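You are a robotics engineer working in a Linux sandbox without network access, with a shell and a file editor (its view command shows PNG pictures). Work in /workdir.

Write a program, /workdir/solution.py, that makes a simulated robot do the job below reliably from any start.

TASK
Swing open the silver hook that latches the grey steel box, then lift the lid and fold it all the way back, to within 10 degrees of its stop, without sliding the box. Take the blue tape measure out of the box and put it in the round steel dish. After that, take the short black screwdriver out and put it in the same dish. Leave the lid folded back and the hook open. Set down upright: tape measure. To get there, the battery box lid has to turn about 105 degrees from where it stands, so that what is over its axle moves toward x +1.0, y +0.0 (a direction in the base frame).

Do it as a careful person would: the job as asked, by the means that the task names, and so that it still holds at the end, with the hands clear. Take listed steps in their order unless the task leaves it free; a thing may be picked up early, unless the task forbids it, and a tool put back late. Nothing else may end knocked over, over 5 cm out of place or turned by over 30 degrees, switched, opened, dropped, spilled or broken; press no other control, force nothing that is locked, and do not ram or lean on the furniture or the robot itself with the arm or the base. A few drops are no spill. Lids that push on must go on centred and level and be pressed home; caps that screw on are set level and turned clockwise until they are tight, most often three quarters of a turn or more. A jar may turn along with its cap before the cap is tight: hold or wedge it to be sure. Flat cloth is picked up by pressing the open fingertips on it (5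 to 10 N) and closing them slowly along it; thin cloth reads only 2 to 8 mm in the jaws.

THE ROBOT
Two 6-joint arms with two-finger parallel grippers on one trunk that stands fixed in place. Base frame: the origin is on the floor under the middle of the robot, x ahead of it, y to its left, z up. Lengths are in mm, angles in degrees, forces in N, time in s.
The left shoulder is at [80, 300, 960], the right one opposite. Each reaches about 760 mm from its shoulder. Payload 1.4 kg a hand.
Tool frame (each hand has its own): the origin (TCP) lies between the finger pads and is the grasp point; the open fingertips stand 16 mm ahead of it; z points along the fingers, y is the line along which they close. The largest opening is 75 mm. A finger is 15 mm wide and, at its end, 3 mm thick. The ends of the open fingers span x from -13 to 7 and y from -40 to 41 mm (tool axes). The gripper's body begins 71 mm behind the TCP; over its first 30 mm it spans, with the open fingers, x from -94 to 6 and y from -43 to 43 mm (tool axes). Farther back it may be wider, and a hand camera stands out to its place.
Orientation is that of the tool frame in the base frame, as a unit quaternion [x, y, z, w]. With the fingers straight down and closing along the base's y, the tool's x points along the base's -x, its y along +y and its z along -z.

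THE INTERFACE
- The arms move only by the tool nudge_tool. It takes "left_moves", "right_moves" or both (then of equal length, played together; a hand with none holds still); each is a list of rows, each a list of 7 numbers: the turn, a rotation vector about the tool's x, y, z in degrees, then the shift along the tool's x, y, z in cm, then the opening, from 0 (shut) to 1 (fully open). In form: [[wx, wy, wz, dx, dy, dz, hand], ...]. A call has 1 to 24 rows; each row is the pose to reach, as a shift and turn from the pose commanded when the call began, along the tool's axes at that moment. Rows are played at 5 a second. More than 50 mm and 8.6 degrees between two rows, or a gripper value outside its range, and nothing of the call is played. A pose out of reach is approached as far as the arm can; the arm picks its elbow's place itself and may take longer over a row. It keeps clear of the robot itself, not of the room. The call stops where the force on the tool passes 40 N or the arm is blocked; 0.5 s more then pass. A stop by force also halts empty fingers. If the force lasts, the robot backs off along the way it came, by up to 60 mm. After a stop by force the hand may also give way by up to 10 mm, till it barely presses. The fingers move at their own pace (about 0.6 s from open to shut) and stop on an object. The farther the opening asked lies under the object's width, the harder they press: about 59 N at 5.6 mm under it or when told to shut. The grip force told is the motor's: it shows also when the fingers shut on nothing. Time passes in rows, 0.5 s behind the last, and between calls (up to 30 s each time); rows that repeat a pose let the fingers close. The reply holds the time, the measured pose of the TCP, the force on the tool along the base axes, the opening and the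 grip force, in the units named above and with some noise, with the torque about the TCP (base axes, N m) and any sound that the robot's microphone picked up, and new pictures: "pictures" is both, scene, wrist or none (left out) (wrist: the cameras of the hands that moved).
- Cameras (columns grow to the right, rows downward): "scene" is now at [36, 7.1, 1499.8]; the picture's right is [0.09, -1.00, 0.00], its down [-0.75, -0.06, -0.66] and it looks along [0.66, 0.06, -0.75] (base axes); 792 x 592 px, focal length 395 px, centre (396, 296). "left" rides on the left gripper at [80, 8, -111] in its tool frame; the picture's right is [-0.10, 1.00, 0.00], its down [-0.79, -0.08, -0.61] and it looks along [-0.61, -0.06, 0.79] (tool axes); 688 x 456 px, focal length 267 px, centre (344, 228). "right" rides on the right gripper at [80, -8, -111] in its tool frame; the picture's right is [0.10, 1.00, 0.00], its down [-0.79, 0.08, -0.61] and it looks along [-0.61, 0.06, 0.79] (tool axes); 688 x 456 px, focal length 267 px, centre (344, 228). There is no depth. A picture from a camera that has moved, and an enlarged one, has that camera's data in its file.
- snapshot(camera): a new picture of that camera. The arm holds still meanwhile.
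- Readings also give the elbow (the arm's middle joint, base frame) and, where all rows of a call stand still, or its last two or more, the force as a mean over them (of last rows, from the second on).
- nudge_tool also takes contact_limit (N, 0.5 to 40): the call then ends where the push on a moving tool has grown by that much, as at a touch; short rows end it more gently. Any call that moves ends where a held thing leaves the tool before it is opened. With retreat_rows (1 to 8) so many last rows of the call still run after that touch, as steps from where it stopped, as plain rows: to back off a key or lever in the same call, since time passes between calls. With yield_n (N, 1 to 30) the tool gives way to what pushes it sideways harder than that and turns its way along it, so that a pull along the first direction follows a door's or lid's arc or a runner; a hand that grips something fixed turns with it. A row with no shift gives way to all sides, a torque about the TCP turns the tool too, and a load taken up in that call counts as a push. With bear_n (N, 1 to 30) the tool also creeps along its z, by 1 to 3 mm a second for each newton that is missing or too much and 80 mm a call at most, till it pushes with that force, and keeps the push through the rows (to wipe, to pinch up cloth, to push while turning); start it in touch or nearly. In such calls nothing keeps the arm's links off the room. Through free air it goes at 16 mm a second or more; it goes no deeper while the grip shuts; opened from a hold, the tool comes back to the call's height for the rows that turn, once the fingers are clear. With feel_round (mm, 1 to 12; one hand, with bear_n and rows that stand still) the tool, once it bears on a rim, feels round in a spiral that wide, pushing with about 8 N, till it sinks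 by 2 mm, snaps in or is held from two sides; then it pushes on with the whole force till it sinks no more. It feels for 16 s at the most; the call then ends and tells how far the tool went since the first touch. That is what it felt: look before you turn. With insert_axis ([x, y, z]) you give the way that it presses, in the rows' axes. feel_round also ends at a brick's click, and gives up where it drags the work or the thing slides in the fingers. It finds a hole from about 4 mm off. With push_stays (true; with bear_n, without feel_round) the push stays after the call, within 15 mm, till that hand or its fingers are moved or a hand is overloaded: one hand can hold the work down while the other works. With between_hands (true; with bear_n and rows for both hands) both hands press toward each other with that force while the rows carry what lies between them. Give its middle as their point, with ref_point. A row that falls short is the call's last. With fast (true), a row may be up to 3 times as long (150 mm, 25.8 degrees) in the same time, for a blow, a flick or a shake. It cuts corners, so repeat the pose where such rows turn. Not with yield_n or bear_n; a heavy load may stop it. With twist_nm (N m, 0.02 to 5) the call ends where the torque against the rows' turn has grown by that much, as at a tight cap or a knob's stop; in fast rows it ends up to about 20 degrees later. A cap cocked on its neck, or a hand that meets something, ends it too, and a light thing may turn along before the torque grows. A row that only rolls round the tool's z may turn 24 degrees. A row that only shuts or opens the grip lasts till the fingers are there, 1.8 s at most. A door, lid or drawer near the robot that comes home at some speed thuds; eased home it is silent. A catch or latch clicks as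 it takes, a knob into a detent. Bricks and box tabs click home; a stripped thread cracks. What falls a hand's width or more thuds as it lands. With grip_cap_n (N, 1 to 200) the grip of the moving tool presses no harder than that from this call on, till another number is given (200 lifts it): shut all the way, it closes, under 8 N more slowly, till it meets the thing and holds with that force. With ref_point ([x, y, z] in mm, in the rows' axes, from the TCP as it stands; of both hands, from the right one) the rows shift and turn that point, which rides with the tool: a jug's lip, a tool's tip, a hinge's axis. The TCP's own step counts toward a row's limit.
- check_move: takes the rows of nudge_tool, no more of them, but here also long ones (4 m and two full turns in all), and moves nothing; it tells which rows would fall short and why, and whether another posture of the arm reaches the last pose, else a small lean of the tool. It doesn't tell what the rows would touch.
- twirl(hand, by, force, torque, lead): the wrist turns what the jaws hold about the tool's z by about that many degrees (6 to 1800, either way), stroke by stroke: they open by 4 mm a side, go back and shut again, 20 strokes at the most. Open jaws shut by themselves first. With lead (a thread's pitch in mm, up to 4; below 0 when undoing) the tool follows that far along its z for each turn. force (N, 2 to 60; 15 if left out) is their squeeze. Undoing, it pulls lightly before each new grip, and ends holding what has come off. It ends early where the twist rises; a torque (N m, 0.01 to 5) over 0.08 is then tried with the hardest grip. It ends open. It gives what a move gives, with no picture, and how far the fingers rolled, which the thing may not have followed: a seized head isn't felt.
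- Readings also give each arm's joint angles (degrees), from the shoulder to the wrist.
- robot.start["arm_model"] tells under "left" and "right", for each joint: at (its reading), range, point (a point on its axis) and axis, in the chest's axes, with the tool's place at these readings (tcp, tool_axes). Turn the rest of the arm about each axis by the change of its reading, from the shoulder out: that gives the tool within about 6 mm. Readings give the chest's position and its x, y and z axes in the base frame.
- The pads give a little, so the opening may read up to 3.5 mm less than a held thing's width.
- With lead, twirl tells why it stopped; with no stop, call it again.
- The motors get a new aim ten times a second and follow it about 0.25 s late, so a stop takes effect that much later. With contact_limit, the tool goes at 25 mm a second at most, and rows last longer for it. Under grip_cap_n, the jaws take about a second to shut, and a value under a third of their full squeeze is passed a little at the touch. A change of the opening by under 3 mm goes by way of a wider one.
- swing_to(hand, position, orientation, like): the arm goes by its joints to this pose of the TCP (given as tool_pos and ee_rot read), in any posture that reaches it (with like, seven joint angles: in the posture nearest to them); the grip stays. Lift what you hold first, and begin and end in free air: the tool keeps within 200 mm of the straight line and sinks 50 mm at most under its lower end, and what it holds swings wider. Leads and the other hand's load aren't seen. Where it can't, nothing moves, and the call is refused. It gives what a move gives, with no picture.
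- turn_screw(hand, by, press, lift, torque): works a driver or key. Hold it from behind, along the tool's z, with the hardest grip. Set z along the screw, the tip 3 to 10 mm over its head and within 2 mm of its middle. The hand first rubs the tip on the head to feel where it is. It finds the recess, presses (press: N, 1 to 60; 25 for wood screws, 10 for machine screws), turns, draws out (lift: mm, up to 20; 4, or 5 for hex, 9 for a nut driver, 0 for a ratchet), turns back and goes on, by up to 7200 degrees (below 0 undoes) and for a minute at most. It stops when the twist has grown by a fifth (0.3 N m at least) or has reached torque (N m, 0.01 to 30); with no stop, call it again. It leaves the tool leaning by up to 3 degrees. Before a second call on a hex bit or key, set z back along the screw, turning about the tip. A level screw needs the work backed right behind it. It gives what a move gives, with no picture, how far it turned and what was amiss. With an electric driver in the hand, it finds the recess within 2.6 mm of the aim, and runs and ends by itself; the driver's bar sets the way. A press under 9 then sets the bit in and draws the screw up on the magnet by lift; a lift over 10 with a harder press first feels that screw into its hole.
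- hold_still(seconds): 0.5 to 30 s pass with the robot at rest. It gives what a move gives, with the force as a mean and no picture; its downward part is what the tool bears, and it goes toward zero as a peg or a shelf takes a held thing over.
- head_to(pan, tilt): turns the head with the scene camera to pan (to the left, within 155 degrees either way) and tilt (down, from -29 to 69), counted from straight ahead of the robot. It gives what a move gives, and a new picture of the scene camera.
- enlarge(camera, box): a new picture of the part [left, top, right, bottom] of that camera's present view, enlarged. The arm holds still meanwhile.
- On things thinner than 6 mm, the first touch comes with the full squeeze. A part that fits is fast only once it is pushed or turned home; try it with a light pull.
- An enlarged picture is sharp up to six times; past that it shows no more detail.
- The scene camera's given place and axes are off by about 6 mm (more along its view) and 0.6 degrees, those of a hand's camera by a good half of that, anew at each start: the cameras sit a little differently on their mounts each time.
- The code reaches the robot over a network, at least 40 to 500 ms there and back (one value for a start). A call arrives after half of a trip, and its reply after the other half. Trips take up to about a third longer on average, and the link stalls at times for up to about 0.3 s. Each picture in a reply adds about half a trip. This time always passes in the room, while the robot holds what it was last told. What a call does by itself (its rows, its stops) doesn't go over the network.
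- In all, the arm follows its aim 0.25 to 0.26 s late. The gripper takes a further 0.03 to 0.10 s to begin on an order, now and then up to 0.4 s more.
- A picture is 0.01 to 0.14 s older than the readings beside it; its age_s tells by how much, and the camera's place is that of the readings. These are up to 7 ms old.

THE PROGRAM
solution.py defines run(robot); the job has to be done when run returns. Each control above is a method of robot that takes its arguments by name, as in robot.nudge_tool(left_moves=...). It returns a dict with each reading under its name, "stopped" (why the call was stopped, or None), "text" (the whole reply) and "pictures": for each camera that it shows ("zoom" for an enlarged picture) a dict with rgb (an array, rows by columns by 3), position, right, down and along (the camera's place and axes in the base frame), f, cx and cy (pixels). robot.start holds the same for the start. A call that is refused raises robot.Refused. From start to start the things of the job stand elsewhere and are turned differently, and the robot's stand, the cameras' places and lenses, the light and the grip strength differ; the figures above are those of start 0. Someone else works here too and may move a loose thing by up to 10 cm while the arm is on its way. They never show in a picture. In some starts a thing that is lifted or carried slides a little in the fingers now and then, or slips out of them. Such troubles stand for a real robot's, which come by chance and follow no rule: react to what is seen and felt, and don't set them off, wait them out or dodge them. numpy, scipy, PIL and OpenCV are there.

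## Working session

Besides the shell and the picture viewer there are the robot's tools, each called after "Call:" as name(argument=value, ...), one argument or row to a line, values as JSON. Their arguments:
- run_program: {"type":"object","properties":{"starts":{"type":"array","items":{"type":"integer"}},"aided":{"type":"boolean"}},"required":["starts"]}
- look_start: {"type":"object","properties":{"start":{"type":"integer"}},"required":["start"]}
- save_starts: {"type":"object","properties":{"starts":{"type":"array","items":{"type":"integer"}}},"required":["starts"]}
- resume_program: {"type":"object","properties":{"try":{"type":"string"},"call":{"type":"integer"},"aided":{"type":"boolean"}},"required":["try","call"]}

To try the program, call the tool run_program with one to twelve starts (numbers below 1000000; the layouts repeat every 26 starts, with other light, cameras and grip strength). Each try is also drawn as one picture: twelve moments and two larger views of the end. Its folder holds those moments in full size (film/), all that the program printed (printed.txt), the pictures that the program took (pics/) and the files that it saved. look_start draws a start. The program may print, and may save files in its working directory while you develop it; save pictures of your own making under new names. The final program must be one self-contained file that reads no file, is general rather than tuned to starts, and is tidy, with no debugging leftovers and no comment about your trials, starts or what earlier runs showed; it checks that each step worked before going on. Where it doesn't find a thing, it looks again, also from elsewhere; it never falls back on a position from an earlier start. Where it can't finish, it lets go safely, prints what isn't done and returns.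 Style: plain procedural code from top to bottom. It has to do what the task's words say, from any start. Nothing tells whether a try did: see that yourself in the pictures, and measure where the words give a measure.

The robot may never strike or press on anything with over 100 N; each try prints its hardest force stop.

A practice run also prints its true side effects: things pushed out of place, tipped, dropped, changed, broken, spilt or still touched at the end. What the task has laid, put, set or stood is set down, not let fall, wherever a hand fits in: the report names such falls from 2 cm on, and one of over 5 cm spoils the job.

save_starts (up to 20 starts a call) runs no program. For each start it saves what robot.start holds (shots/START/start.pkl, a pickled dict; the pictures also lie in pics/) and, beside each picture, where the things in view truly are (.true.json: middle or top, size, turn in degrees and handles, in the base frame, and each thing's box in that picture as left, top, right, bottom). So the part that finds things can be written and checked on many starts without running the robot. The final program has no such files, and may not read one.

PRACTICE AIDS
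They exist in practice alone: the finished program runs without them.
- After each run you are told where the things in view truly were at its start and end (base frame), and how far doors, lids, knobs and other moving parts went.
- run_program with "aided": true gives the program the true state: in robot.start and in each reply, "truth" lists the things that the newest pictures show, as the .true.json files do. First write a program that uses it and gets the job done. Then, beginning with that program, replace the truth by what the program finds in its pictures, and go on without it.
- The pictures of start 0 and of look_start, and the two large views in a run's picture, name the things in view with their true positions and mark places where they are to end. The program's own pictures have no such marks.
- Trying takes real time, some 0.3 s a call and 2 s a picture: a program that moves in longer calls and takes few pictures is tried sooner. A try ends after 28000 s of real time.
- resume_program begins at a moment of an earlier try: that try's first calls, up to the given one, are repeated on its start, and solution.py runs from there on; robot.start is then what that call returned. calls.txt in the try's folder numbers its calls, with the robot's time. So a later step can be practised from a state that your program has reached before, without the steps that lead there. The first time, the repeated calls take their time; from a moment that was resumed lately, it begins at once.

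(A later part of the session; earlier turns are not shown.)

```bash
cd /workdir/dev; cat p86_plan.py p88_carry.py p9_run.py
```

```text
# ---------------------------------------------------------------- planning grips and set-downs

THING_BALLS = {TAPE: np.array([(x, y, z, 0) for x, z in TAPE_PROFILE for y in (-14, 14)]),
               DRIVER: np.array([(*on_driver_axis(x), r) for x, r in ((-32, 16.5), (-22, 15.5), (-9, 13.5), (0, 10), (20, 3), (32, 3), (45, 2.5))])}
GRIP_POINT = {TAPE: np.array([0.0, 0.0, 34.0]), DRIVER: on_driver_axis(-28)}
GRIP_WIDTH = 32.0
PAD = np.array([-4.0, 0.0, 3.0])
APPROACH_OPENING, RELEASE_OPENING = 58.0, 43.0
NEAR, HOVER = 40.0, 95.0
LEANS = combinations((0, 180), (-30, -20, -10, 0, 10, 20, 30, 40, 50, 57, 63))
STOP_COST = 15.0


def fingertips(opening):
    """Corners of the fingers' front halves, as balls in the tool frame."""
    return np.array([(x, side * (opening / 2 + thick), z, 0) for z, far, thick in FINGER_CUTS[:5] for x in (far, 7) for side in (1, -1)])


def moved_balls(T, balls):
    return np.c_[apply(T, balls[:, :3]), balls[:, 3]]


def lowest(poses, balls):
    """Height of the lowest point of some balls, for each pose."""
    return (poses[:, 2, :3] @ balls[:, :3].T - balls[:, 3]).min(axis=1) + poses[:, 2, 3]


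def backed_off(tools, distance):
    """Poses from which the tool comes down between or onto something: up, and a little back along the fingers."""
    y, z = tools[..., :3, 1], tools[..., :3, 2]
    return frames(tools[..., :3, :3], tools[..., :3, 3] + distance * unit(UP - y * y[..., 2:] - 0.4 * z))


def reach_score(hand, tools):
    """How easily the arm reaches poses and the way to them (0 at best, -inf where it does not)."""
    room = np.min([joints_for(hand, backed_off(tools, distance))[1] for distance in (0, HOVER)], axis=0)
    return np.where(room > 3, 0.6 * (np.minimum(room, 15) - 15), -np.inf)


def gap_score(gap, least, wanted):
    return np.where(gap > least, -14 * (np.maximum(wanted - gap, 0) / (wanted - least)) ** 2, -np.inf)


def best_of(bounds, rate):
    """Index and value of the greatest bounds + rate(indices). No rating is above 0, so few are needed."""
    order = np.argsort(-bounds)[:min(900, np.isfinite(bounds).sum())]
    best, value = None, -np.inf
    for first in range(0, len(order), 60):
        batch = order[first:first + 60]
        if bounds[batch[0]] < value + 2:
            break
        values = bounds[batch] + rate(batch)
        if values.max() > value:
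            best, value = batch[np.argmax(values)], values.max()
    return best, value


def best_plan(plans):
    return max(filter(None, plans), key=lambda plan: plan["score"], default=None)


def square_grips(name):
    """Tool poses on a thing, in its own frame, for each lean of the fingers along it."""
    axes = tool_axes(*LEANS.T, 0.0)
    grips = frames(axes, GRIP_POINT[name] - axes @ PAD)
    short = np.maximum(3 - lowest(grips, fingertips(APPROACH_OPENING)), 0) / -axes[:, 2, 2]
    short = np.minimum(short, 6) if name == DRIVER else np.maximum(LEANS[:, 1] - 50, 0)
    return frames(axes, grips[:, :3, 3] - axes[:, :, 2] * short[:, None])


def room_score(world, hand, name, tools, opening):
    """Rates the room that the hand has at some grips or set-downs and on its way there."""
    balls = hand_balls(hand, opening)
    gap = np.min([clearance(world, hand, backed_off(tools, distance), balls, (name, "floor", "dish")) for distance in (0, NEAR, HOVER)], axis=0)
    gap = np.minimum(gap, lowest(tools, palm_balls(hand)) - BOX_FLOOR)
    to_dish = (dish_distance(world, centres_of(tools, balls)) - balls[:, 3]).min(axis=1)
    return gap_score(gap, 3, 18) + gap_score(to_dish, 0, 8) / 2


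def best_grip(world, hand, name, pose, onward):
    """The best grip on a thing at a pose, counting the score of what follows for each lean.

    A grip may be somewhat askew: the fingers square the thing as they close.
    """
    skews = combinations(range(-24, 25, 6), range(-30, 31, 10))
    skewed = frames(Rotation.from_euler("xz", skews, degrees=True).as_matrix(), GRIP_POINT[name]) @ frame(None, -GRIP_POINT[name])
    leans = np.flatnonzero(np.isfinite(onward))
    squares = square_grips(name)[leans]
    tools = (pose @ skewed @ squares[:, None]).reshape(-1, 4, 4)
    short = np.maximum(pose[2, 3] + 3 - lowest(tools, fingertips(APPROACH_OPENING)), 0) / np.maximum(-tools[:, 2, 2], 0.1)
    tools[:, :3, 3] -= tools[:, :3, 2] * short[:, None]
    bounds = (onward[leans, None] - np.abs(LEANS[leans, 1:]) / 20 - skews ** 2 @ (0.02, 0.008)).ravel()
    bounds += reach_score(hand, tools) - np.where(short < 8, 0.15 * short ** 2, np.inf)
    best, score = best_of(bounds, lambda batch: room_score(world, hand, name, tools[batch], APPROACH_OPENING))
    if best is None:
        return None
    lean = leans[best // len(skews)]
    held = frame(None, (0, 0, short[best])) @ inv(squares[best // len(skews)])
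    return {"hand": hand, "tool": tools[best], "held": held, "lean": lean, "score": score, "option": np.r_[LEANS[lean], skews[best % len(skews)]]}


def best_set_down(world, hand, name, held, spots):
    """The best way to set a held thing down on one of some spots (poses and their scores), or None."""
    point, (poses, scores) = GRIP_POINT[name], spots
    skews = combinations((0,), range(-20, 21, 10)) if name == TAPE else combinations(range(-40, 41, 10), range(-30, 31, 10))
    skewed = frames(Rotation.from_euler("xy", skews, degrees=True).as_matrix(), point) @ frame(None, -point) @ inv(held)
    rise = -np.minimum(lowest(skewed, moved_balls(held, THING_BALLS[name])), lowest(skewed, fingertips(RELEASE_OPENING)) - 1)
    skewed[:, 2, 3] += rise
    tools = (poses[:, None] @ skewed).reshape(-1, 4, 4)
    bounds = (scores[:, None] - skews ** 2 @ (0.004, 0.008) - np.where(rise < 11, 0.1 * rise ** 2, np.inf)).ravel()
    best, score = best_of(bounds + reach_score(hand, tools), lambda batch: room_score(world, hand, name, tools[batch], RELEASE_OPENING))
    if best is None:
        return None
    return {"tool": tools[best], "spot": poses[best // len(skews)], "score": score, "option": skews[best % len(skews)]}


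def flat_frames(places, yaws, height):
    return frames(Rotation.from_euler("z", yaws[:, None], degrees=True).as_matrix(), np.c_[places, height + 0 * yaws])


def spots_in_dish(world, name):
    """Poses at which a thing can rest in the dish, and their scores. The tape measure stands to one side."""
    if name == TAPE:
        options = combinations(range(0, 360, 15), (0,), (-32, 32))
    else:
        options = combinations(range(0, 360, 10), range(-10, 16, 5), range(-36, 37, 4))
    poses = flat_frames(0 * options[:, 1:] + world["dish"], options[:, 0], DISH_FLOOR) @ flat_frames(options[:, 1:], 0 * options[:, 0], 0)
    if name == TAPE:
        return poses, 0.08 * ((poses[:, :2, 3] - world["dish"]) @ unit(world["dish"]) - 32)
    scores = 0
    for balls, least in ((THING_BALLS[name], 2), (np.array([(-28, y, 24, 0) for y in (-26, 26)]), 0)):
        centres = centres_of(poses, balls)
        to_tape = blocks_distance(centres, world["things"][TAPE], THING_BLOCKS[TAPE]) - balls[:, 3]
        scores += gap_score((dish_distance(world, centres) - balls[:, 3]).min(axis=1), least, 8) / 2
        scores += gap_score(to_tape.min(axis=1), 3, 12 if least else 24) / 2
    keep = np.argsort(-scores)[:60]
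    return poses[keep], scores[keep]


def rests(world, name):
    """Poses in the box and on the bench beside it at which a thing can be put down for a new grip."""
    places = [(-20, -125), (-20, -60), (0, 10), (-110, -275), (-75, -255), (10, -255)]
    options = np.array([(u, v, yaw) for u, v in places for yaw in range(0, 360, 15)], float)
    poses = world["box"] @ flat_frames(options[:, :2], options[:, 2], np.where(options[:, 1] < -195, TABLE, BOX_FLOOR))
    balls = THING_BALLS[name]
    return poses[(room_distance(world, centres_of(poses, balls), (name, "floor")) - balls[:, 3]).min(axis=1) > 10]


def plan_move(world, name):
    """The next grip on a thing and the spots to take it to: in the dish or, if need be, on the way to it."""
    spots, best = spots_in_dish(world, name), None
    for stops in range(3):
        onward = {}
        for hand in SIDE:
            ways = [best_set_down(world, hand, name, inv(grip), spots) for grip in square_grips(name)]
            onward[hand] = np.array([way["score"] if way else -np.inf for way in ways])

        def best_from(pose):
            return best_plan([best_grip(world, hand, name, pose, onward[hand]) for hand in SIDE])

        plan = best_from(world["things"][name])
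        best = best_plan([best, plan and dict(plan, rests=spots if stops else None)])
        if stops == 2 or best and best["score"] > max(scores.max() for scores in onward.values()) - STOP_COST:
            return best
        poses = rests(world, name)
        spots = poses, np.array([plan["score"] - STOP_COST if plan else -np.inf for plan in map(best_from, poses)])


# ---------------------------------------------------------------- moving the things

def locate_dish_from_head(rig):
    world = rig["world"]
    for u, v in ((0, -300), (0, 300), (0, -700), (400, 0), (0, 700)):
        point = apply(world["box"], (u, v, DISH_RIM))
        place = find_dish(world, face(rig, point), point, 400)
        if place is not None:
            middle = apply(inv(world["box"]), (*place, DISH_RIM))
            closer = find_dish(world, view_of(rig, middle - (130, 130, 40), middle + (130, 130, 0)), place, 40)
            world["dish"] = place if closer is None else closer
            return
    raise GiveUp("the dish was not found")


def survey_pose(world, hand, point):
    """A pose from which the hand's camera looks steeply down on a point of the box frame."""
    options = combinations(range(-180, 180, 20), range(-10, 51, 15), range(-90, 91, 45), (0, 60, 120))
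    axes = tool_axes(*options[:, :3].T)
    target = apply(world["box"], point)
    toward_arm = unit((BASE_X - target[0], SIDE[hand] * BASE_Y - target[1], 0))
    tools = frames(axes, target + 190 * UP + options[:, 3:] * toward_arm)
    cameras = tools @ camera_mount(hand)
    ways = unit(target - cameras[:, :3, 3])
    local = np.einsum("nji,nj->ni", cameras[:, :3, :3], ways)
    aside = np.maximum(np.abs(local[:, 0] / local[:, 2]), np.abs(local[:, 1] / local[:, 2] + 0.45))
    usable = (joints_for(hand, tools)[1] > 5) & (local[:, 2] > 0)
    balls = hand_balls(hand, FULL_OPENING)
    best, score = best_of(np.where(usable, -40 * aside ** 2 - 100 * (1 + ways[:, 2]), -np.inf),
                          lambda batch: gap_score(clearance(world, hand, tools[batch], balls), 20, 40))
    return None if best is None else {"hand": hand, "tool": tools[best], "score": score}


def look_for(rig, names):
    """Finds things anew: from the head in the box, in the dish and on the bench, and then from a hand."""
    world = rig["world"]
    for hand in SIDE:
        park(rig, hand)
    for name in names:
        world["things"].pop(name, None)

    def all_found(view, middle, half):
        for name in names:
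            pose = None if name in world["things"] else find_thing(world, view, name, middle, half)
            if pose is not None:
                world["things"][name] = pose
        return all(name in world["things"] for name in names)

    dish = apply(inv(world["box"]), (*world["dish"], 0))[:2]
    for middle, half in (((0, 0), (95, 190)), (dish, (140, 140)), ((-15, -350), (145, 170)), ((-130, 0), (30, 220))):
        if all_found(view_of(rig, (*np.subtract(middle, half) - 25, TABLE), (*np.add(middle, half) + 25, RIM)), middle, half):
            return
    for middle in ((-20, -60), (-20, 80), (-20, -140), (-20, 150), (-20, -300)):
        plan = best_plan([survey_pose(world, hand, (*middle, BOX_FLOOR)) for hand in SIDE])
        if plan:
            park(rig, OTHER[plan["hand"]])
            set_fingers(rig, plan["hand"], FULL_OPENING, 1)
            travel(rig, plan["hand"], plan["tool"])
            view = hand_view(rig, plan["hand"])
            locate_hand(rig, plan["hand"], view)
            if all_found(view, middle, (115, 140)):
                return
    raise GiveUp("the " + " and the ".join(name for name in names if name not in world["things"]) + " could not be found")


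def in_dish(world, name):
    return norm(apply(world["things"][name], GRIP_POINT[name])[:2] - world["dish"]) < 56


def lookout_over(world, hand, tool):
    """A pose well above a grip or set-down, from which the hand's camera checks it."""
    poses = backed_off(tool, np.array([[150.0], [130.0], [110.0], [HOVER]]))
    return poses[np.argmax((joints_for(hand, poses)[1] > 4) | (np.arange(4) == 3))]


def is_holding(rig, hand):
    return 22 < rig["width"][hand] < 44


def pick_up(rig, name, plan):
    """Tells whether the thing is in the hand. Where it has been moved, its new pose is noted."""
    world, hand = rig["world"], plan["hand"]
    planned = world["things"][name]
    park(rig, OTHER[hand])
    set_fingers(rig, hand, APPROACH_OPENING, 1)
    travel(rig, hand, lookout_over(world, hand, plan["tool"]))
    for last_look in (False, True):
        view = hand_view(rig, hand)
        locate_hand(rig, hand, view, 0.5 if last_look else 1.0)
        pose = see_again(world, view, name)
        if pose is None:
            del world["things"][name]
            return False
        if name == TAPE and pose[:3, 0] @ planned[:3, 0] < 0:
            pose = pose @ flat_frame(0, 0, 180)
        world["things"][name] = pose
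        change = inv(planned) @ pose
        if norm(change[:2, 3]) > 9 or norm(spin_of(change[:3, :3])) > 12:
            return False
        tool = shifted(plan["tool"], apply(pose, GRIP_POINT[name]) - apply(planned, GRIP_POINT[name]))
        if not last_look:
            travel(rig, hand, backed_off(tool, NEAR), 20)
        settle(rig, hand, backed_off(tool, NEAR), 4.0)
    glide(rig, hand, [backed_off(tool, 9)], 10)
    if norm(true_pose(rig, hand)[:3, 3] - backed_off(tool, 9)[:3, 3]) < 14:
        settle(rig, hand, tool)
        set_fingers(rig, hand, 0, 2)
    if is_holding(rig, hand):
        rig["held"][hand] = name, plan["held"]
        glide(rig, hand, [backed_off(tool, 20)], 6)
    del world["things"][name]
    if is_holding(rig, hand):
        glide(rig, hand, [backed_off(tool, HOVER)], 15)
    if is_holding(rig, hand):
        return True
    let_go(rig, hand, APPROACH_OPENING)
    return False


def let_go(rig, hand, opening):
    """Opens the fingers and draws the hand straight away."""
    rig["held"][hand] = None
    set_fingers(rig, hand, opening, 3)
    pose = true_pose(rig, hand)
    glide(rig, hand, [backed_off(pose, NEAR)], 7)
    glide(rig, hand, [backed_off(pose, HOVER)], 20)


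def lower_to_rest(rig, hand, tool):
    """Lowers the load in small steps until it is borne. Tells whether that was at about the planned height."""
    glide(rig, hand, [backed_off(tool, 18)], 8)
    lags = [lag_of(rig, hand)[2]]
    for _ in range(12):
        if not is_holding(rig, hand):
            return False
        miss = tool[:3, 3] - true_pose(rig, hand)[:3, 3]
        if len(lags) > 1 and lags[-1] > np.median(lags) + 6 and lags[-1] > lags[-2] + 2:
            break
        play(rig, hand, [shifted(rig["command"][hand], (*np.clip(0.5 * miss[:2], -3, 3), -5))])
        lags.append(lag_of(rig, hand)[2])
    play(rig, hand, [shifted(rig["command"][hand], 4 * UP)])
    return miss[2] > -16


def set_down(rig, name, plan):
    """Takes a held thing to the dish or to its rest, and notes where it has come to lie if the hand sees that."""
    world, hand = rig["world"], plan["hand"]
    for attempt in range(5):
        way = best_set_down(world, hand, name, plan["held"], plan["rests"] or spots_in_dish(world, name))
        if way is None:
            spots = rests(world, name)
            plan = dict(plan, rests=(spots, np.zeros(len(spots))))
            continue
        anchor = world["dish"]
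        travel(rig, hand, lookout_over(world, hand, way["tool"]), 25)
        if not is_holding(rig, hand):
            break
        for last_look in (False, True):
            view = hand_view(rig, hand)
            box_seen = locate_hand(rig, hand, view, 0.5 if last_look else 1.0)
            if not locate_dish(rig, hand, view, box_seen) and not last_look and not plan["rests"]:
                locate_dish_from_head(rig)
            shift = np.r_[world["dish"] - anchor, 0] * (plan["rests"] is None)
            if name == DRIVER and not plan["rests"]:
                pose = see_again(world, view, TAPE)
                world["things"][TAPE] = shifted(world["things"][TAPE], shift) if pose is None else pose
            if norm(shift) > 12:
                break
            tool = shifted(way["tool"], shift)
            if not last_look:
                travel(rig, hand, backed_off(tool, NEAR), 15)
        else:
            if lower_to_rest(rig, hand, tool):
                world["things"][name] = shifted(way["spot"], shift)
                let_go(rig, hand, RELEASE_OPENING)
                set_fingers(rig, hand, FULL_OPENING, 2)
                pose = see_again(world, hand_view(rig, hand), name)
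                if pose is None:
                    del world["things"][name]
                else:
                    world["things"][name] = pose
                return
        glide(rig, hand, [backed_off(true_pose(rig, hand), NEAR)])
        if not is_holding(rig, hand):
            break
    if is_holding(rig, hand):
        raise GiveUp(f"the {name} cannot be set down")
    rig["held"][hand] = None


def move_to_dish(rig, name):
    world = rig["world"]
    for attempt in range(10):
        if name not in world["things"]:
            look_for(rig, [name])
        if in_dish(world, name):
            return
        plan = plan_move(dict(world, joints={hand: PARKED for hand in SIDE}), name)
        if plan is None:
            raise GiveUp(f"the {name} cannot be taken to the dish")
        if pick_up(rig, name, plan):
            set_down(rig, name, plan)
    raise GiveUp(f"the {name} is not in the dish")


def run(robot):
    world = {"box": None, "lid": 0.0, "hook": 0.0, "dish": None, "things": {}, "joints": {}}
    rig = {"robot": robot, "world": world, "read": {}, "width": {}, "force": {}, "head_error": np.eye(4),
           "opening": {hand: FULL_OPENING for hand in SIDE}, "held": {hand: None for hand in SIDE},
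           "bias": {hand: np.zeros(6) for hand in SIDE},
           "mount": {hand: camera_mount(hand) for hand in SIDE}, "mount_share": {hand: 0.0 for hand in SIDE}}
    take_in(rig, robot.start)
    rig["command"] = dict(rig["read"])
    for hand in SIDE:
        calibrate_camera(rig, hand, robot.start["pictures"][hand])
    raise_arms(rig)
    locate_box(rig, robot.start["head pan, tilt"][0])
    locate_dish_from_head(rig)
    open_hook(rig)
    open_lid(rig)
    look_for(rig, [TAPE, DRIVER])
    move_to_dish(rig, TAPE)
    move_to_dish(rig, DRIVER)
    look_for(rig, [TAPE, DRIVER])
    print("in dish", [in_dish(world, name) for name in (TAPE, DRIVER)])
```

```bash
cd /workdir/dev; cat p55_things.py p4_world.py
```

```text
# ---------------------------------------------------------------- finding the dish and the loose things

def circle(radius, count):
    angles = np.arange(count) * 2 * np.pi / count
    return radius * np.c_[np.cos(angles), np.sin(angles)]


def on_driver_axis(x):
    """The screwdriver rests on its tapered handle, so that its tip points a little downward."""
    return np.array([x, 0.0, 17.0 - 0.125 * (x + 33)])


TAPE_HALF = [(33, 0), (35.5, 3), (35.8, 18), (35, 31), (33.6, 42), (30.5, 50.5), (26, 57), (19.5, 62), (11, 65), (3, 66)]
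TAPE_PROFILE = np.array(TAPE_HALF + [(-x, z) for x, z in TAPE_HALF[::-1]], float)
TAPE_DISC = circle(26, 24) + (0, 31)
DRIVER_PROFILE = [(-47.5, 7), (-45, 13), (-40, 17.3), (-27, 17.3), (-16, 16), (2, 13.8), (5, 9)]
THING_HULLS = {TAPE: np.vstack([np.insert(ring, 1, side * y, axis=1) for ring, y in ((TAPE_PROFILE, 13.8), (TAPE_DISC, 16.3)) for side in (1, -1)]),
               DRIVER: np.vstack([circle(r, 16) @ np.eye(3)[1:] + on_driver_axis(x) for x, r in DRIVER_PROFILE])}


def thing_edges(name, eye, spacing=4.0):
    """Edge samples of a thing as it is seen from a point, in its own frame."""
    rays = THING_HULLS[name] - eye
    look = unit(rays.mean(axis=0))
    right = unit(np.cross(look, (0.3, 0.9, 0.1)))
    flat = rays @ np.array([right, np.cross(look, right)]).T / (rays @ look)[:, None]
    ring = THING_HULLS[name][cv2.convexHull(flat.astype(np.float32), returnPoints=False)[:, 0]]
    steps = np.roll(ring, -1, axis=0) - ring
    lengths = norm(np.cross(steps, look))
    ends = np.cumsum(lengths)
    marks = np.arange(spacing / 2, ends[-1], spacing)
    k = np.searchsorted(ends, marks)
    parts = [np.c_[ring[k] + steps[k] * (1 - (ends[k] - marks) / lengths[k])[:, None], unit(steps[k]), np.full(len(k), STEP)]]
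    if name == DRIVER:
        side = 2.5 * unit(np.cross((1, 0, 0), look))
        shaft = np.array([on_driver_axis(6 + 10 * max(look[0], 0)), on_driver_axis(44)])
        parts += [outline(shaft + side, STEP, spacing), outline(shaft - side, STEP, spacing)]
    elif abs(look[1]) > 0.35:
        parts.append(outline(np.insert(TAPE_DISC, 1, -15 * np.sign(look[1]), axis=1)[::int(spacing / 4)], STEP, 2 * spacing, True))
    return np.vstack(parts)


def support_height(world, places):
    """Height of what a thing rests on at some places: the box's floor, the dish's or the bench."""
    u, v = np.moveaxis((places - world["box"][:2, 3]) @ world["box"][:2, :2], -1, 0)
    height = np.where((np.abs(u) < 100) & (np.abs(v) < 195), BOX_FLOOR, TABLE)
    return height if world["dish"] is None else np.where(norm(places - world["dish"]) < DISH_RADIUS, DISH_FLOOR, height)


def resting(world, pose):
    return frame(pose[:3, :3], (*pose[:2, 3], support_height(world, pose[:2, 3])))


def unshaded(world, eye, points):
    """Which points (base frame) are not hidden from an eye by the box or by the dish's wall."""
    to_box = inv(world["box"])
    seen = ~shaded(apply(to_box, eye), apply(to_box, points), box_blocks(world["lid"]))
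    if world["dish"] is not None:
        share = (DISH_RIM - points[:, 2:]) / np.maximum(eye[2] - points[:, 2:], 1)
        at_rim = points[:, :2] + (eye[:2] - points[:, :2]) * share
        seen &= (norm(points[:, :2] - world["dish"]) > 66) | (share[:, 0] < 0) | (norm(at_rim - world["dish"]) < 70)
    return seen


def thing_guesses(world, view, name, middle, half):
    """Places and turns at which the picture shows an outline like a thing's, within a rectangle of the box frame."""
    eye, step = view["pose"][:3, 3], 4.0
    blur = 0.6 * step * view["f"] / norm(apply(world["box"], (*middle, TABLE)) - eye)
    channels = [cv2.GaussianBlur(view[key], (0, 0), blur) for key in ("light", "warm")]
    slopes = np.dstack([cv2.Sobel(channel, cv2.CV_32F, dx, 1 - dx, ksize=1) * blur for channel in channels for dx in (1, 0)])
    fine = combinations(*[(np.arange(12) - 5.5) * step] * 2)
    fine = np.c_[fine, 0 * fine[:, 0]] @ world["box"][:3, :3].T
    cells = combinations(*[m + 12 * step * (np.arange(n) - (n - 1) / 2) for m, n in zip(middle, np.ceil(np.divide(half, 6 * step)))])
    guesses = []
    for cell in apply(world["box"], np.c_[cells, 0 * cells[:, 0]]):
        places = cell + fine
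        places[:, 2] = support_height(world, places[:, :2])
        centres = places + (0, 0, 25)
        usable = unshaded(world, eye, centres) & in_sight(view, project(view, centres)) & (wall_distance(world, centres) > 13)
        if not usable.any():
            continue
        places, scores = places[usable], []
        turns = np.arange(0, 180 if name == TAPE else 360, 15)
        for turn in turns:
            pose = flat_frame(0, 0, turn)
            edges = moved(pose, thing_edges(name, apply(inv(pose), eye - places.mean(axis=0)), 8.0))
            pix = project(view, places[:, None] + edges[:, :3])
            along = unit(project(view, places[0] + edges[:, :3] + edges[:, 3:6]) - pix[0]).astype(np.float32)
            slope = sample(slopes, pix)
            across = np.hypot(*(slope[..., k] * along[:, 1] - slope[..., k + 1] * along[:, 0] for k in (0, 2)))
            lengthwise = np.hypot(*(slope[..., k] * along[:, 0] + slope[..., k + 1] * along[:, 1] for k in (0, 2)))
            scores.append(((across - lengthwise) / (across + lengthwise + 0.08) * in_sight(view, pix)).mean(axis=1))
        k, i = np.unravel_index(np.argmax(scores), (len(turns), len(places)))
        guesses.append((scores[k][i], places[i, 0], places[i, 1], turns[k]))
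    return [guess[1:] for guess in sorted(guesses, reverse=True)[:4]]


def fit_thing(world, view, name, pose_of, sigma):
    """Fits the pose pose_of(x) of a thing, with x about zero. Returns the pose and how sure the fit is (0 to 1)."""
    eye, to_camera, shape = view["pose"][:3, 3], inv(view["pose"]), {}
    view = coarser(view, 1.1 * norm(pose_of(np.zeros(len(sigma)))[:3, 3] - eye))

    def model(x, with_visibility):
        pose = pose_of(x)
        if with_visibility:
            shape["edges"] = thing_edges(name, apply(inv(pose), eye), 4.0)
        return moved(to_camera @ pose, shape["edges"]), with_visibility and unshaded(world, eye, apply(pose, shape["edges"][:, :3]))

    x, share, count, _ = fit_edges(view, model, np.zeros(len(sigma)), sigma)
    return pose_of(x), share * min(1.0, count / 28)


def colours_fit(world, view, name, pose):
    """Whether the picture is black with some blue where the tape measure would be, or plain black for the screwdriver."""
    inner = apply(pose, THING_HULLS[name].mean(axis=0) + 1.04 * (THING_HULLS[name] - THING_HULLS[name].mean(axis=0)))
    inner = inner[unshaded(world, view["pose"][:3, 3], inner)]
    mask = np.zeros_like(view["hidden"])
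    if len(inner) > 2:
        cv2.fillConvexPoly(mask, cv2.convexHull(project(view, inner).astype(np.int32)), 1)
    warm = view["warm"][mask > view["hidden"]]
    return len(warm) > 30 and (np.mean(warm < np.percentile(warm, 70) - 0.42) > 0.012) == (name == TAPE)


def find_thing(world, view, name, middle, half):
    """The pose of a thing that rests within a rectangle of the box frame, or None if the picture doesn't show it."""
    best, least = None, 0.68
    for x, y, turn in thing_guesses(world, view, name, middle, half):
        height = float(support_height(world, np.array([x, y])))
        for flip in (0, 180) if name == DRIVER else (0,):
            start = flat_frame(x, y, turn, height) @ turn_about(np.array([-21.0, 0, 0]), (0, 0, flip))
            pose, sure = fit_thing(world, view, name, lambda d: nudged(start, np.r_[0, 0, d[0], d[1:]]), [8, 3, 3, 1])
            if sure > least and colours_fit(world, view, name, pose):
                best, least = resting(world, pose), sure
    return best


def dish_edges():
    rings = ((DISH_RADIUS - 0.5, DISH_RIM - 1, STEP), (62, DISH_FLOOR, LINE))
    return np.vstack([outline(np.insert(circle(radius, 60), 2, height, axis=1), kind, 10, True) for radius, height, kind in rings])


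def dish_guesses(view, middle, half):
    """Places at which a ring as wide as the dish's rim shows, in a square round a point."""
    cell = 3.0
    x, y, light, warm, seen = top_view(view, DISH_RIM, middle, half + DISH_RADIUS, cell)
    offsets = np.stack(np.meshgrid(*[np.arange(-27, 28) * cell] * 2, indexing="ij"), axis=-1)
    ring = np.abs(norm(offsets) - DISH_RADIUS) < 1.3 * cell
    slopes = np.array([[cv2.Sobel(cv2.GaussianBlur(channel, (0, 0), 1.0), cv2.CV_32F, dy, dx, ksize=3) for dx, dy in ((1, 0), (0, 1))] for channel in (light, warm)])
    doubled = ((slopes[:, 0] + 1j * slopes[:, 1]) ** 2).sum(axis=0)
    doubled *= seen / (np.abs(doubled) + 0.05)
    kernel = ring * np.exp(2j * np.arctan2(offsets[..., 1], offsets[..., 0])) / ring.sum()
    score = cv2.filter2D(doubled.real.astype(np.float32), -1, kernel.real) + cv2.filter2D(doubled.imag.astype(np.float32), -1, kernel.imag)
    return [np.array([x[i, j], y[i, j]]) for i, j in peaks_of(score, 3, 15)]


def find_dish(world, view, middle, half):
    """The middle of the dish, sought in a square round a point, or None."""
    edges, eye, best, least = dish_edges(), view["pose"][:3, 3], None, 0.7

    def model(place, with_visibility):
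        placed = moved(frame(None, place), edges)
        return moved(inv(view["pose"]), placed), with_visibility and unshaded(dict(world, dish=place[:2]), eye, placed[:, :3])

    for guess in dish_guesses(view, middle, half):
        place, share, count, _ = fit_edges(coarser(view, norm(eye - (*guess, TABLE))), model, (*guess, 0), (4, 4, 2))
        if share > least and count > 35:
            best, least = place[:2], share
    return best

# ---------------------------------------------------------------- clearance and free paths

DISH_RADIUS, DISH_RIM, DISH_FLOOR = 75.0, 802.0, 774.0
BOX_FLOOR = 764.0
# A thing's frame lies under its middle as it should stand or lie, with x along its length.
TAPE, DRIVER = "tape measure", "screwdriver"
THING_BLOCKS = {TAPE: [((-36, -16, 0), (36, 16, 48)), ((-26, -16, 48), (26, 16, 66))],
                DRIVER: [((-47, -17, 0), (5, 17, 33)), ((5, -3, 13), (47, 3, 19))]}
LID_BLOCKS = [((-100, -195, 884), (100, 195, LID_TOP)), ((-120, 60, 899), (-100, 130, 902)), ((-113, -4, 890), (-100, 4, 897))]
HOOK_BLOCKS = [((-109, -13, 848), (-100, 7, 904)), ((-124, -13.3, 877), (-109, -8.3, 897))]
# Beside and behind the strip of bench on which the job lies, other things stand: keep above them.
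CLUTTER_BLOCKS = [((125, -900, 700), (1200, 900, 825)), ((-200, 235, 700), (125, 900, 800)),
                  ((110, 400, 700), (1200, 900, 965)), ((330, -900, 700), (1200, 900, 900))]
TRUNK_BLOCKS = [((-80, -415, 860), (152, 415, 895)), ((-80, -45, 860), (15, 45, 1560)),
                ((15, 255, 860), (120, 345, 1000)), ((15, -345, 860), (120, -255, 1000))]


def line_of(a, b, spacing):
    a, b = np.array(a, float), np.array(b, float)
    return a + np.linspace(0, 1, int(np.ceil(norm(b - a) / spacing)) + 1)[:, None] * (b - a)


def finger_points(opening, spacing=7.0):
    """Points along the edges of both fingers, in the tool frame."""
    points = []
    for side in (1, -1):
        cuts = np.array([[(x, side * (opening / 2 + y), z) for x in (far, 7) for y in (0, thick)] for z, far, thick in FINGER_CUTS])
        for a, b in zip(cuts, cuts[1:]):
            points += [line_of(p, q, spacing if p[2] > -20 else 2 * spacing)[:-1] for p, q in zip(a, b)]
        points += [line_of(cut[1], cut[3], 2 * spacing)[1:-1] for cut in cuts]
    return np.vstack(points)


def palm_balls(hand):
    """The gripper's body and its camera as balls (x, y, z, radius) in the tool frame."""
    balls = [(x, y, -75, 14) for x in (-82, -56, -30, -5) for y in (-32, -11, 11, 32)]
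    balls += [(-44, 0, z, 32) for z in (-105, -135, -165)] + [(-80, 0, -105, 14), (85, 8 * SIDE[hand], -120, 21)]
    return np.array(balls + [(x, 4 * SIDE[hand], -123, 8) for x in range(-5, 70, 12)], float)


def hand_balls(hand, opening):
    fingers = finger_points(opening)
    return np.vstack([np.c_[fingers, np.zeros(len(fingers))], palm_balls(hand)])


def arm_balls(hand, joints):
    """Centres and radii of balls that cover the arm from the elbow to the wrist."""
    chain = arm_chain(hand, joints)[0]
    shoulder, elbow, pitch_joint, wrist = (chain[..., i, :] for i in range(4))
    motor = unit(np.cross(wrist - pitch_joint, np.cross(UP, elbow - shoulder + pitch_joint - shoulder)))
    centres = [shoulder + (elbow - shoulder) * 0.7, elbow, pitch_joint, wrist, wrist + 50 * motor]
    centres += [elbow + (pitch_joint - elbow) * share for share in (0.2, 0.4, 0.6, 0.8)]
    return np.stack(centres, axis=-2), np.array([45, 60, 45, 38, 45, 48, 45, 42, 42], float)


def block_distance(columns, low, high):
    x, y, z = (np.abs(column - (a + b) / 2) - (b - a) / 2 for column, a, b in zip(columns, low, high))
    outside = np.sqrt(np.maximum(x, 0) ** 2 + np.maximum(y, 0) ** 2 + np.maximum(z, 0) ** 2)
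    return outside + np.minimum(np.maximum(np.maximum(x, y), z), 0)


def blocks_distance(points, T, blocks):
    local = apply(inv(T), points.reshape(-1, 3)).T.astype(np.float32, order="C")
    return np.min([block_distance(local, low, high) for low, high in blocks], axis=0).reshape(points.shape[:-1])


def dish_distance(world, points):
    radius, over = norm(points[..., :2] - world["dish"]), points[..., 2] - DISH_RIM
    wall = np.maximum(radius - DISH_RADIUS, 69 + 0.25 * np.minimum(over, 0) - radius)
    return np.hypot(np.maximum(wall, 0), np.maximum(over, 0)) + np.minimum(np.maximum(wall, over), 0)


def centres_of(poses, balls):
    return balls[:, :3] @ poses[:, :3, :3].transpose(0, 2, 1) + poses[:, None, :3, 3]


def wall_distance(world, points):
    u, v, z = np.moveaxis(apply(inv(world["box"]), points).astype(np.float32), -1, 0)
    du, dv = np.abs(u) - 98.5, np.abs(v) - 193.5
    across = np.hypot(np.maximum(du, 0), np.maximum(dv, 0)) + np.minimum(np.maximum(du, dv), 0)
    return np.hypot(np.maximum(np.abs(across) - 1.5, 0), np.maximum(z - RIM, 0))


def room_distance(world, points, without=()):
    """Distance of points (base frame) from everything but the arms and the parts named in without."""
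    box = world["box"]
    parts = [wall_distance(world, points), blocks_distance(points, box, CLUTTER_BLOCKS), blocks_distance(points, np.eye(4), TRUNK_BLOCKS) - 6]
    if "floor" not in without:
        parts.append(points[..., 2] - BOX_FLOOR)
    if "lid" not in without:
        parts.append(blocks_distance(points, box @ lid_frame(world["lid"]), LID_BLOCKS))
    if "hook" not in without:
        parts.append(blocks_distance(points, box @ hook_frame(world["hook"]), HOOK_BLOCKS))
    if world["dish"] is not None and "dish" not in without:
        parts.append(dish_distance(world, points))
    for name, T in world["things"].items():
        if name not in without:
            parts.append(blocks_distance(points, T, THING_BLOCKS[name]))
    return np.min(parts, axis=0)


def clearance(world, hand, tools, balls, without=()):
    """Least gap between the arm (with these balls on its tool) and the room, for each tool pose."""
    joints = joints_for(hand, tools)[0]
    centres, radii = arm_balls(hand, joints)
    points = np.concatenate([centres_of(tools, balls), centres], axis=1)
    radii = np.r_[balls[:, 3], radii]
    gap = (room_distance(world, points, without) - radii).min(axis=1)
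    other = OTHER[hand]
    other_centres, other_radii = arm_balls(other, world["joints"][other])
    other_hand = apply(tool_at(other, world["joints"][other]), [(-40, 0, -50), (-44, 0, -120), (85, 0, -120)])
    other_centres, other_radii = np.vstack([other_centres, other_hand]), np.r_[other_radii, 90, 50, 30]
    apart = norm(points[:, radii > 13, None] - other_centres) - radii[radii > 13, None] - other_radii
    return np.minimum(gap, apart.min(axis=(1, 2)) - 30)


def joint_line(a, b, spacing=2.0):
    return a + np.linspace(0, 1, int(np.ceil(np.abs((b - a) * (1, 1, 0.8, 0.5, 0.4, 0.3)).max() / spacing)) + 2)[:, None] * (b - a)


def free_path(world, hand, start, goal, balls, margin):
    """Corners of a path in joint angles that keeps clear of the room, or None."""
    ends = tool_at(hand, np.array([start, goal]))
    end_gaps = clearance(world, hand, ends, balls)
    least_room = min(4.0, joints_for(hand, ends)[1].min() - 1)

    def is_free(a, b):
        tools = tool_at(hand, joint_line(a, b))
        if joints_for(hand, tools)[1].min() < least_room:
            return False
        needed = np.minimum(margin, (end_gaps - 3 + 0.2 * norm(tools[:, None, :3, 3] - ends[:, :3, 3])).min(axis=1))
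        return all((clearance(world, hand, tools[k::3], balls) >= needed[k::3]).all() for k in range(min(3, len(tools))))

    def lifted(q):
        for rise in (40, 90, 150, 220):
            T = tool_at(hand, q)
            T[2, 3] += rise
            higher, room = joints_for(hand, T)
            if room > 4:
                yield higher

    trees = [[[start]], [[goal]]]
    guesses = [start, goal, *lifted(start), *lifted(goal)]
    if is_free(start, goal):
        return [start, goal]
    for attempt in range(350):
        if attempt + 2 < len(guesses):
            aim = guesses[attempt + 2]
        else:
            a, b = (guesses[i] for i in RANDOM.integers(len(guesses), size=2))
            aim = a + RANDOM.random() * (b - a) + RANDOM.normal(size=6) * (0.3 + attempt / 150) * (10, 20, 20, 15, 10, 10)
        reached = []
        for tree in trees:
            branch = min(tree, key=lambda corners: norm(corners[-1] - aim))
            if is_free(branch[-1], aim):
                tree.append(branch + [aim])
                reached.append(tree[-1])
        if len(reached) == 2:
            corners = reached[0] + reached[1][-2::-1]
            path = [start]
            while len(corners) > 1:
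                skip = next(k for k in range(len(corners) - 1, 0, -1) if k == 1 or is_free(corners[0], corners[k]))
                corners = corners[skip:]
                path.append(corners[0])
            return path
    return None
```

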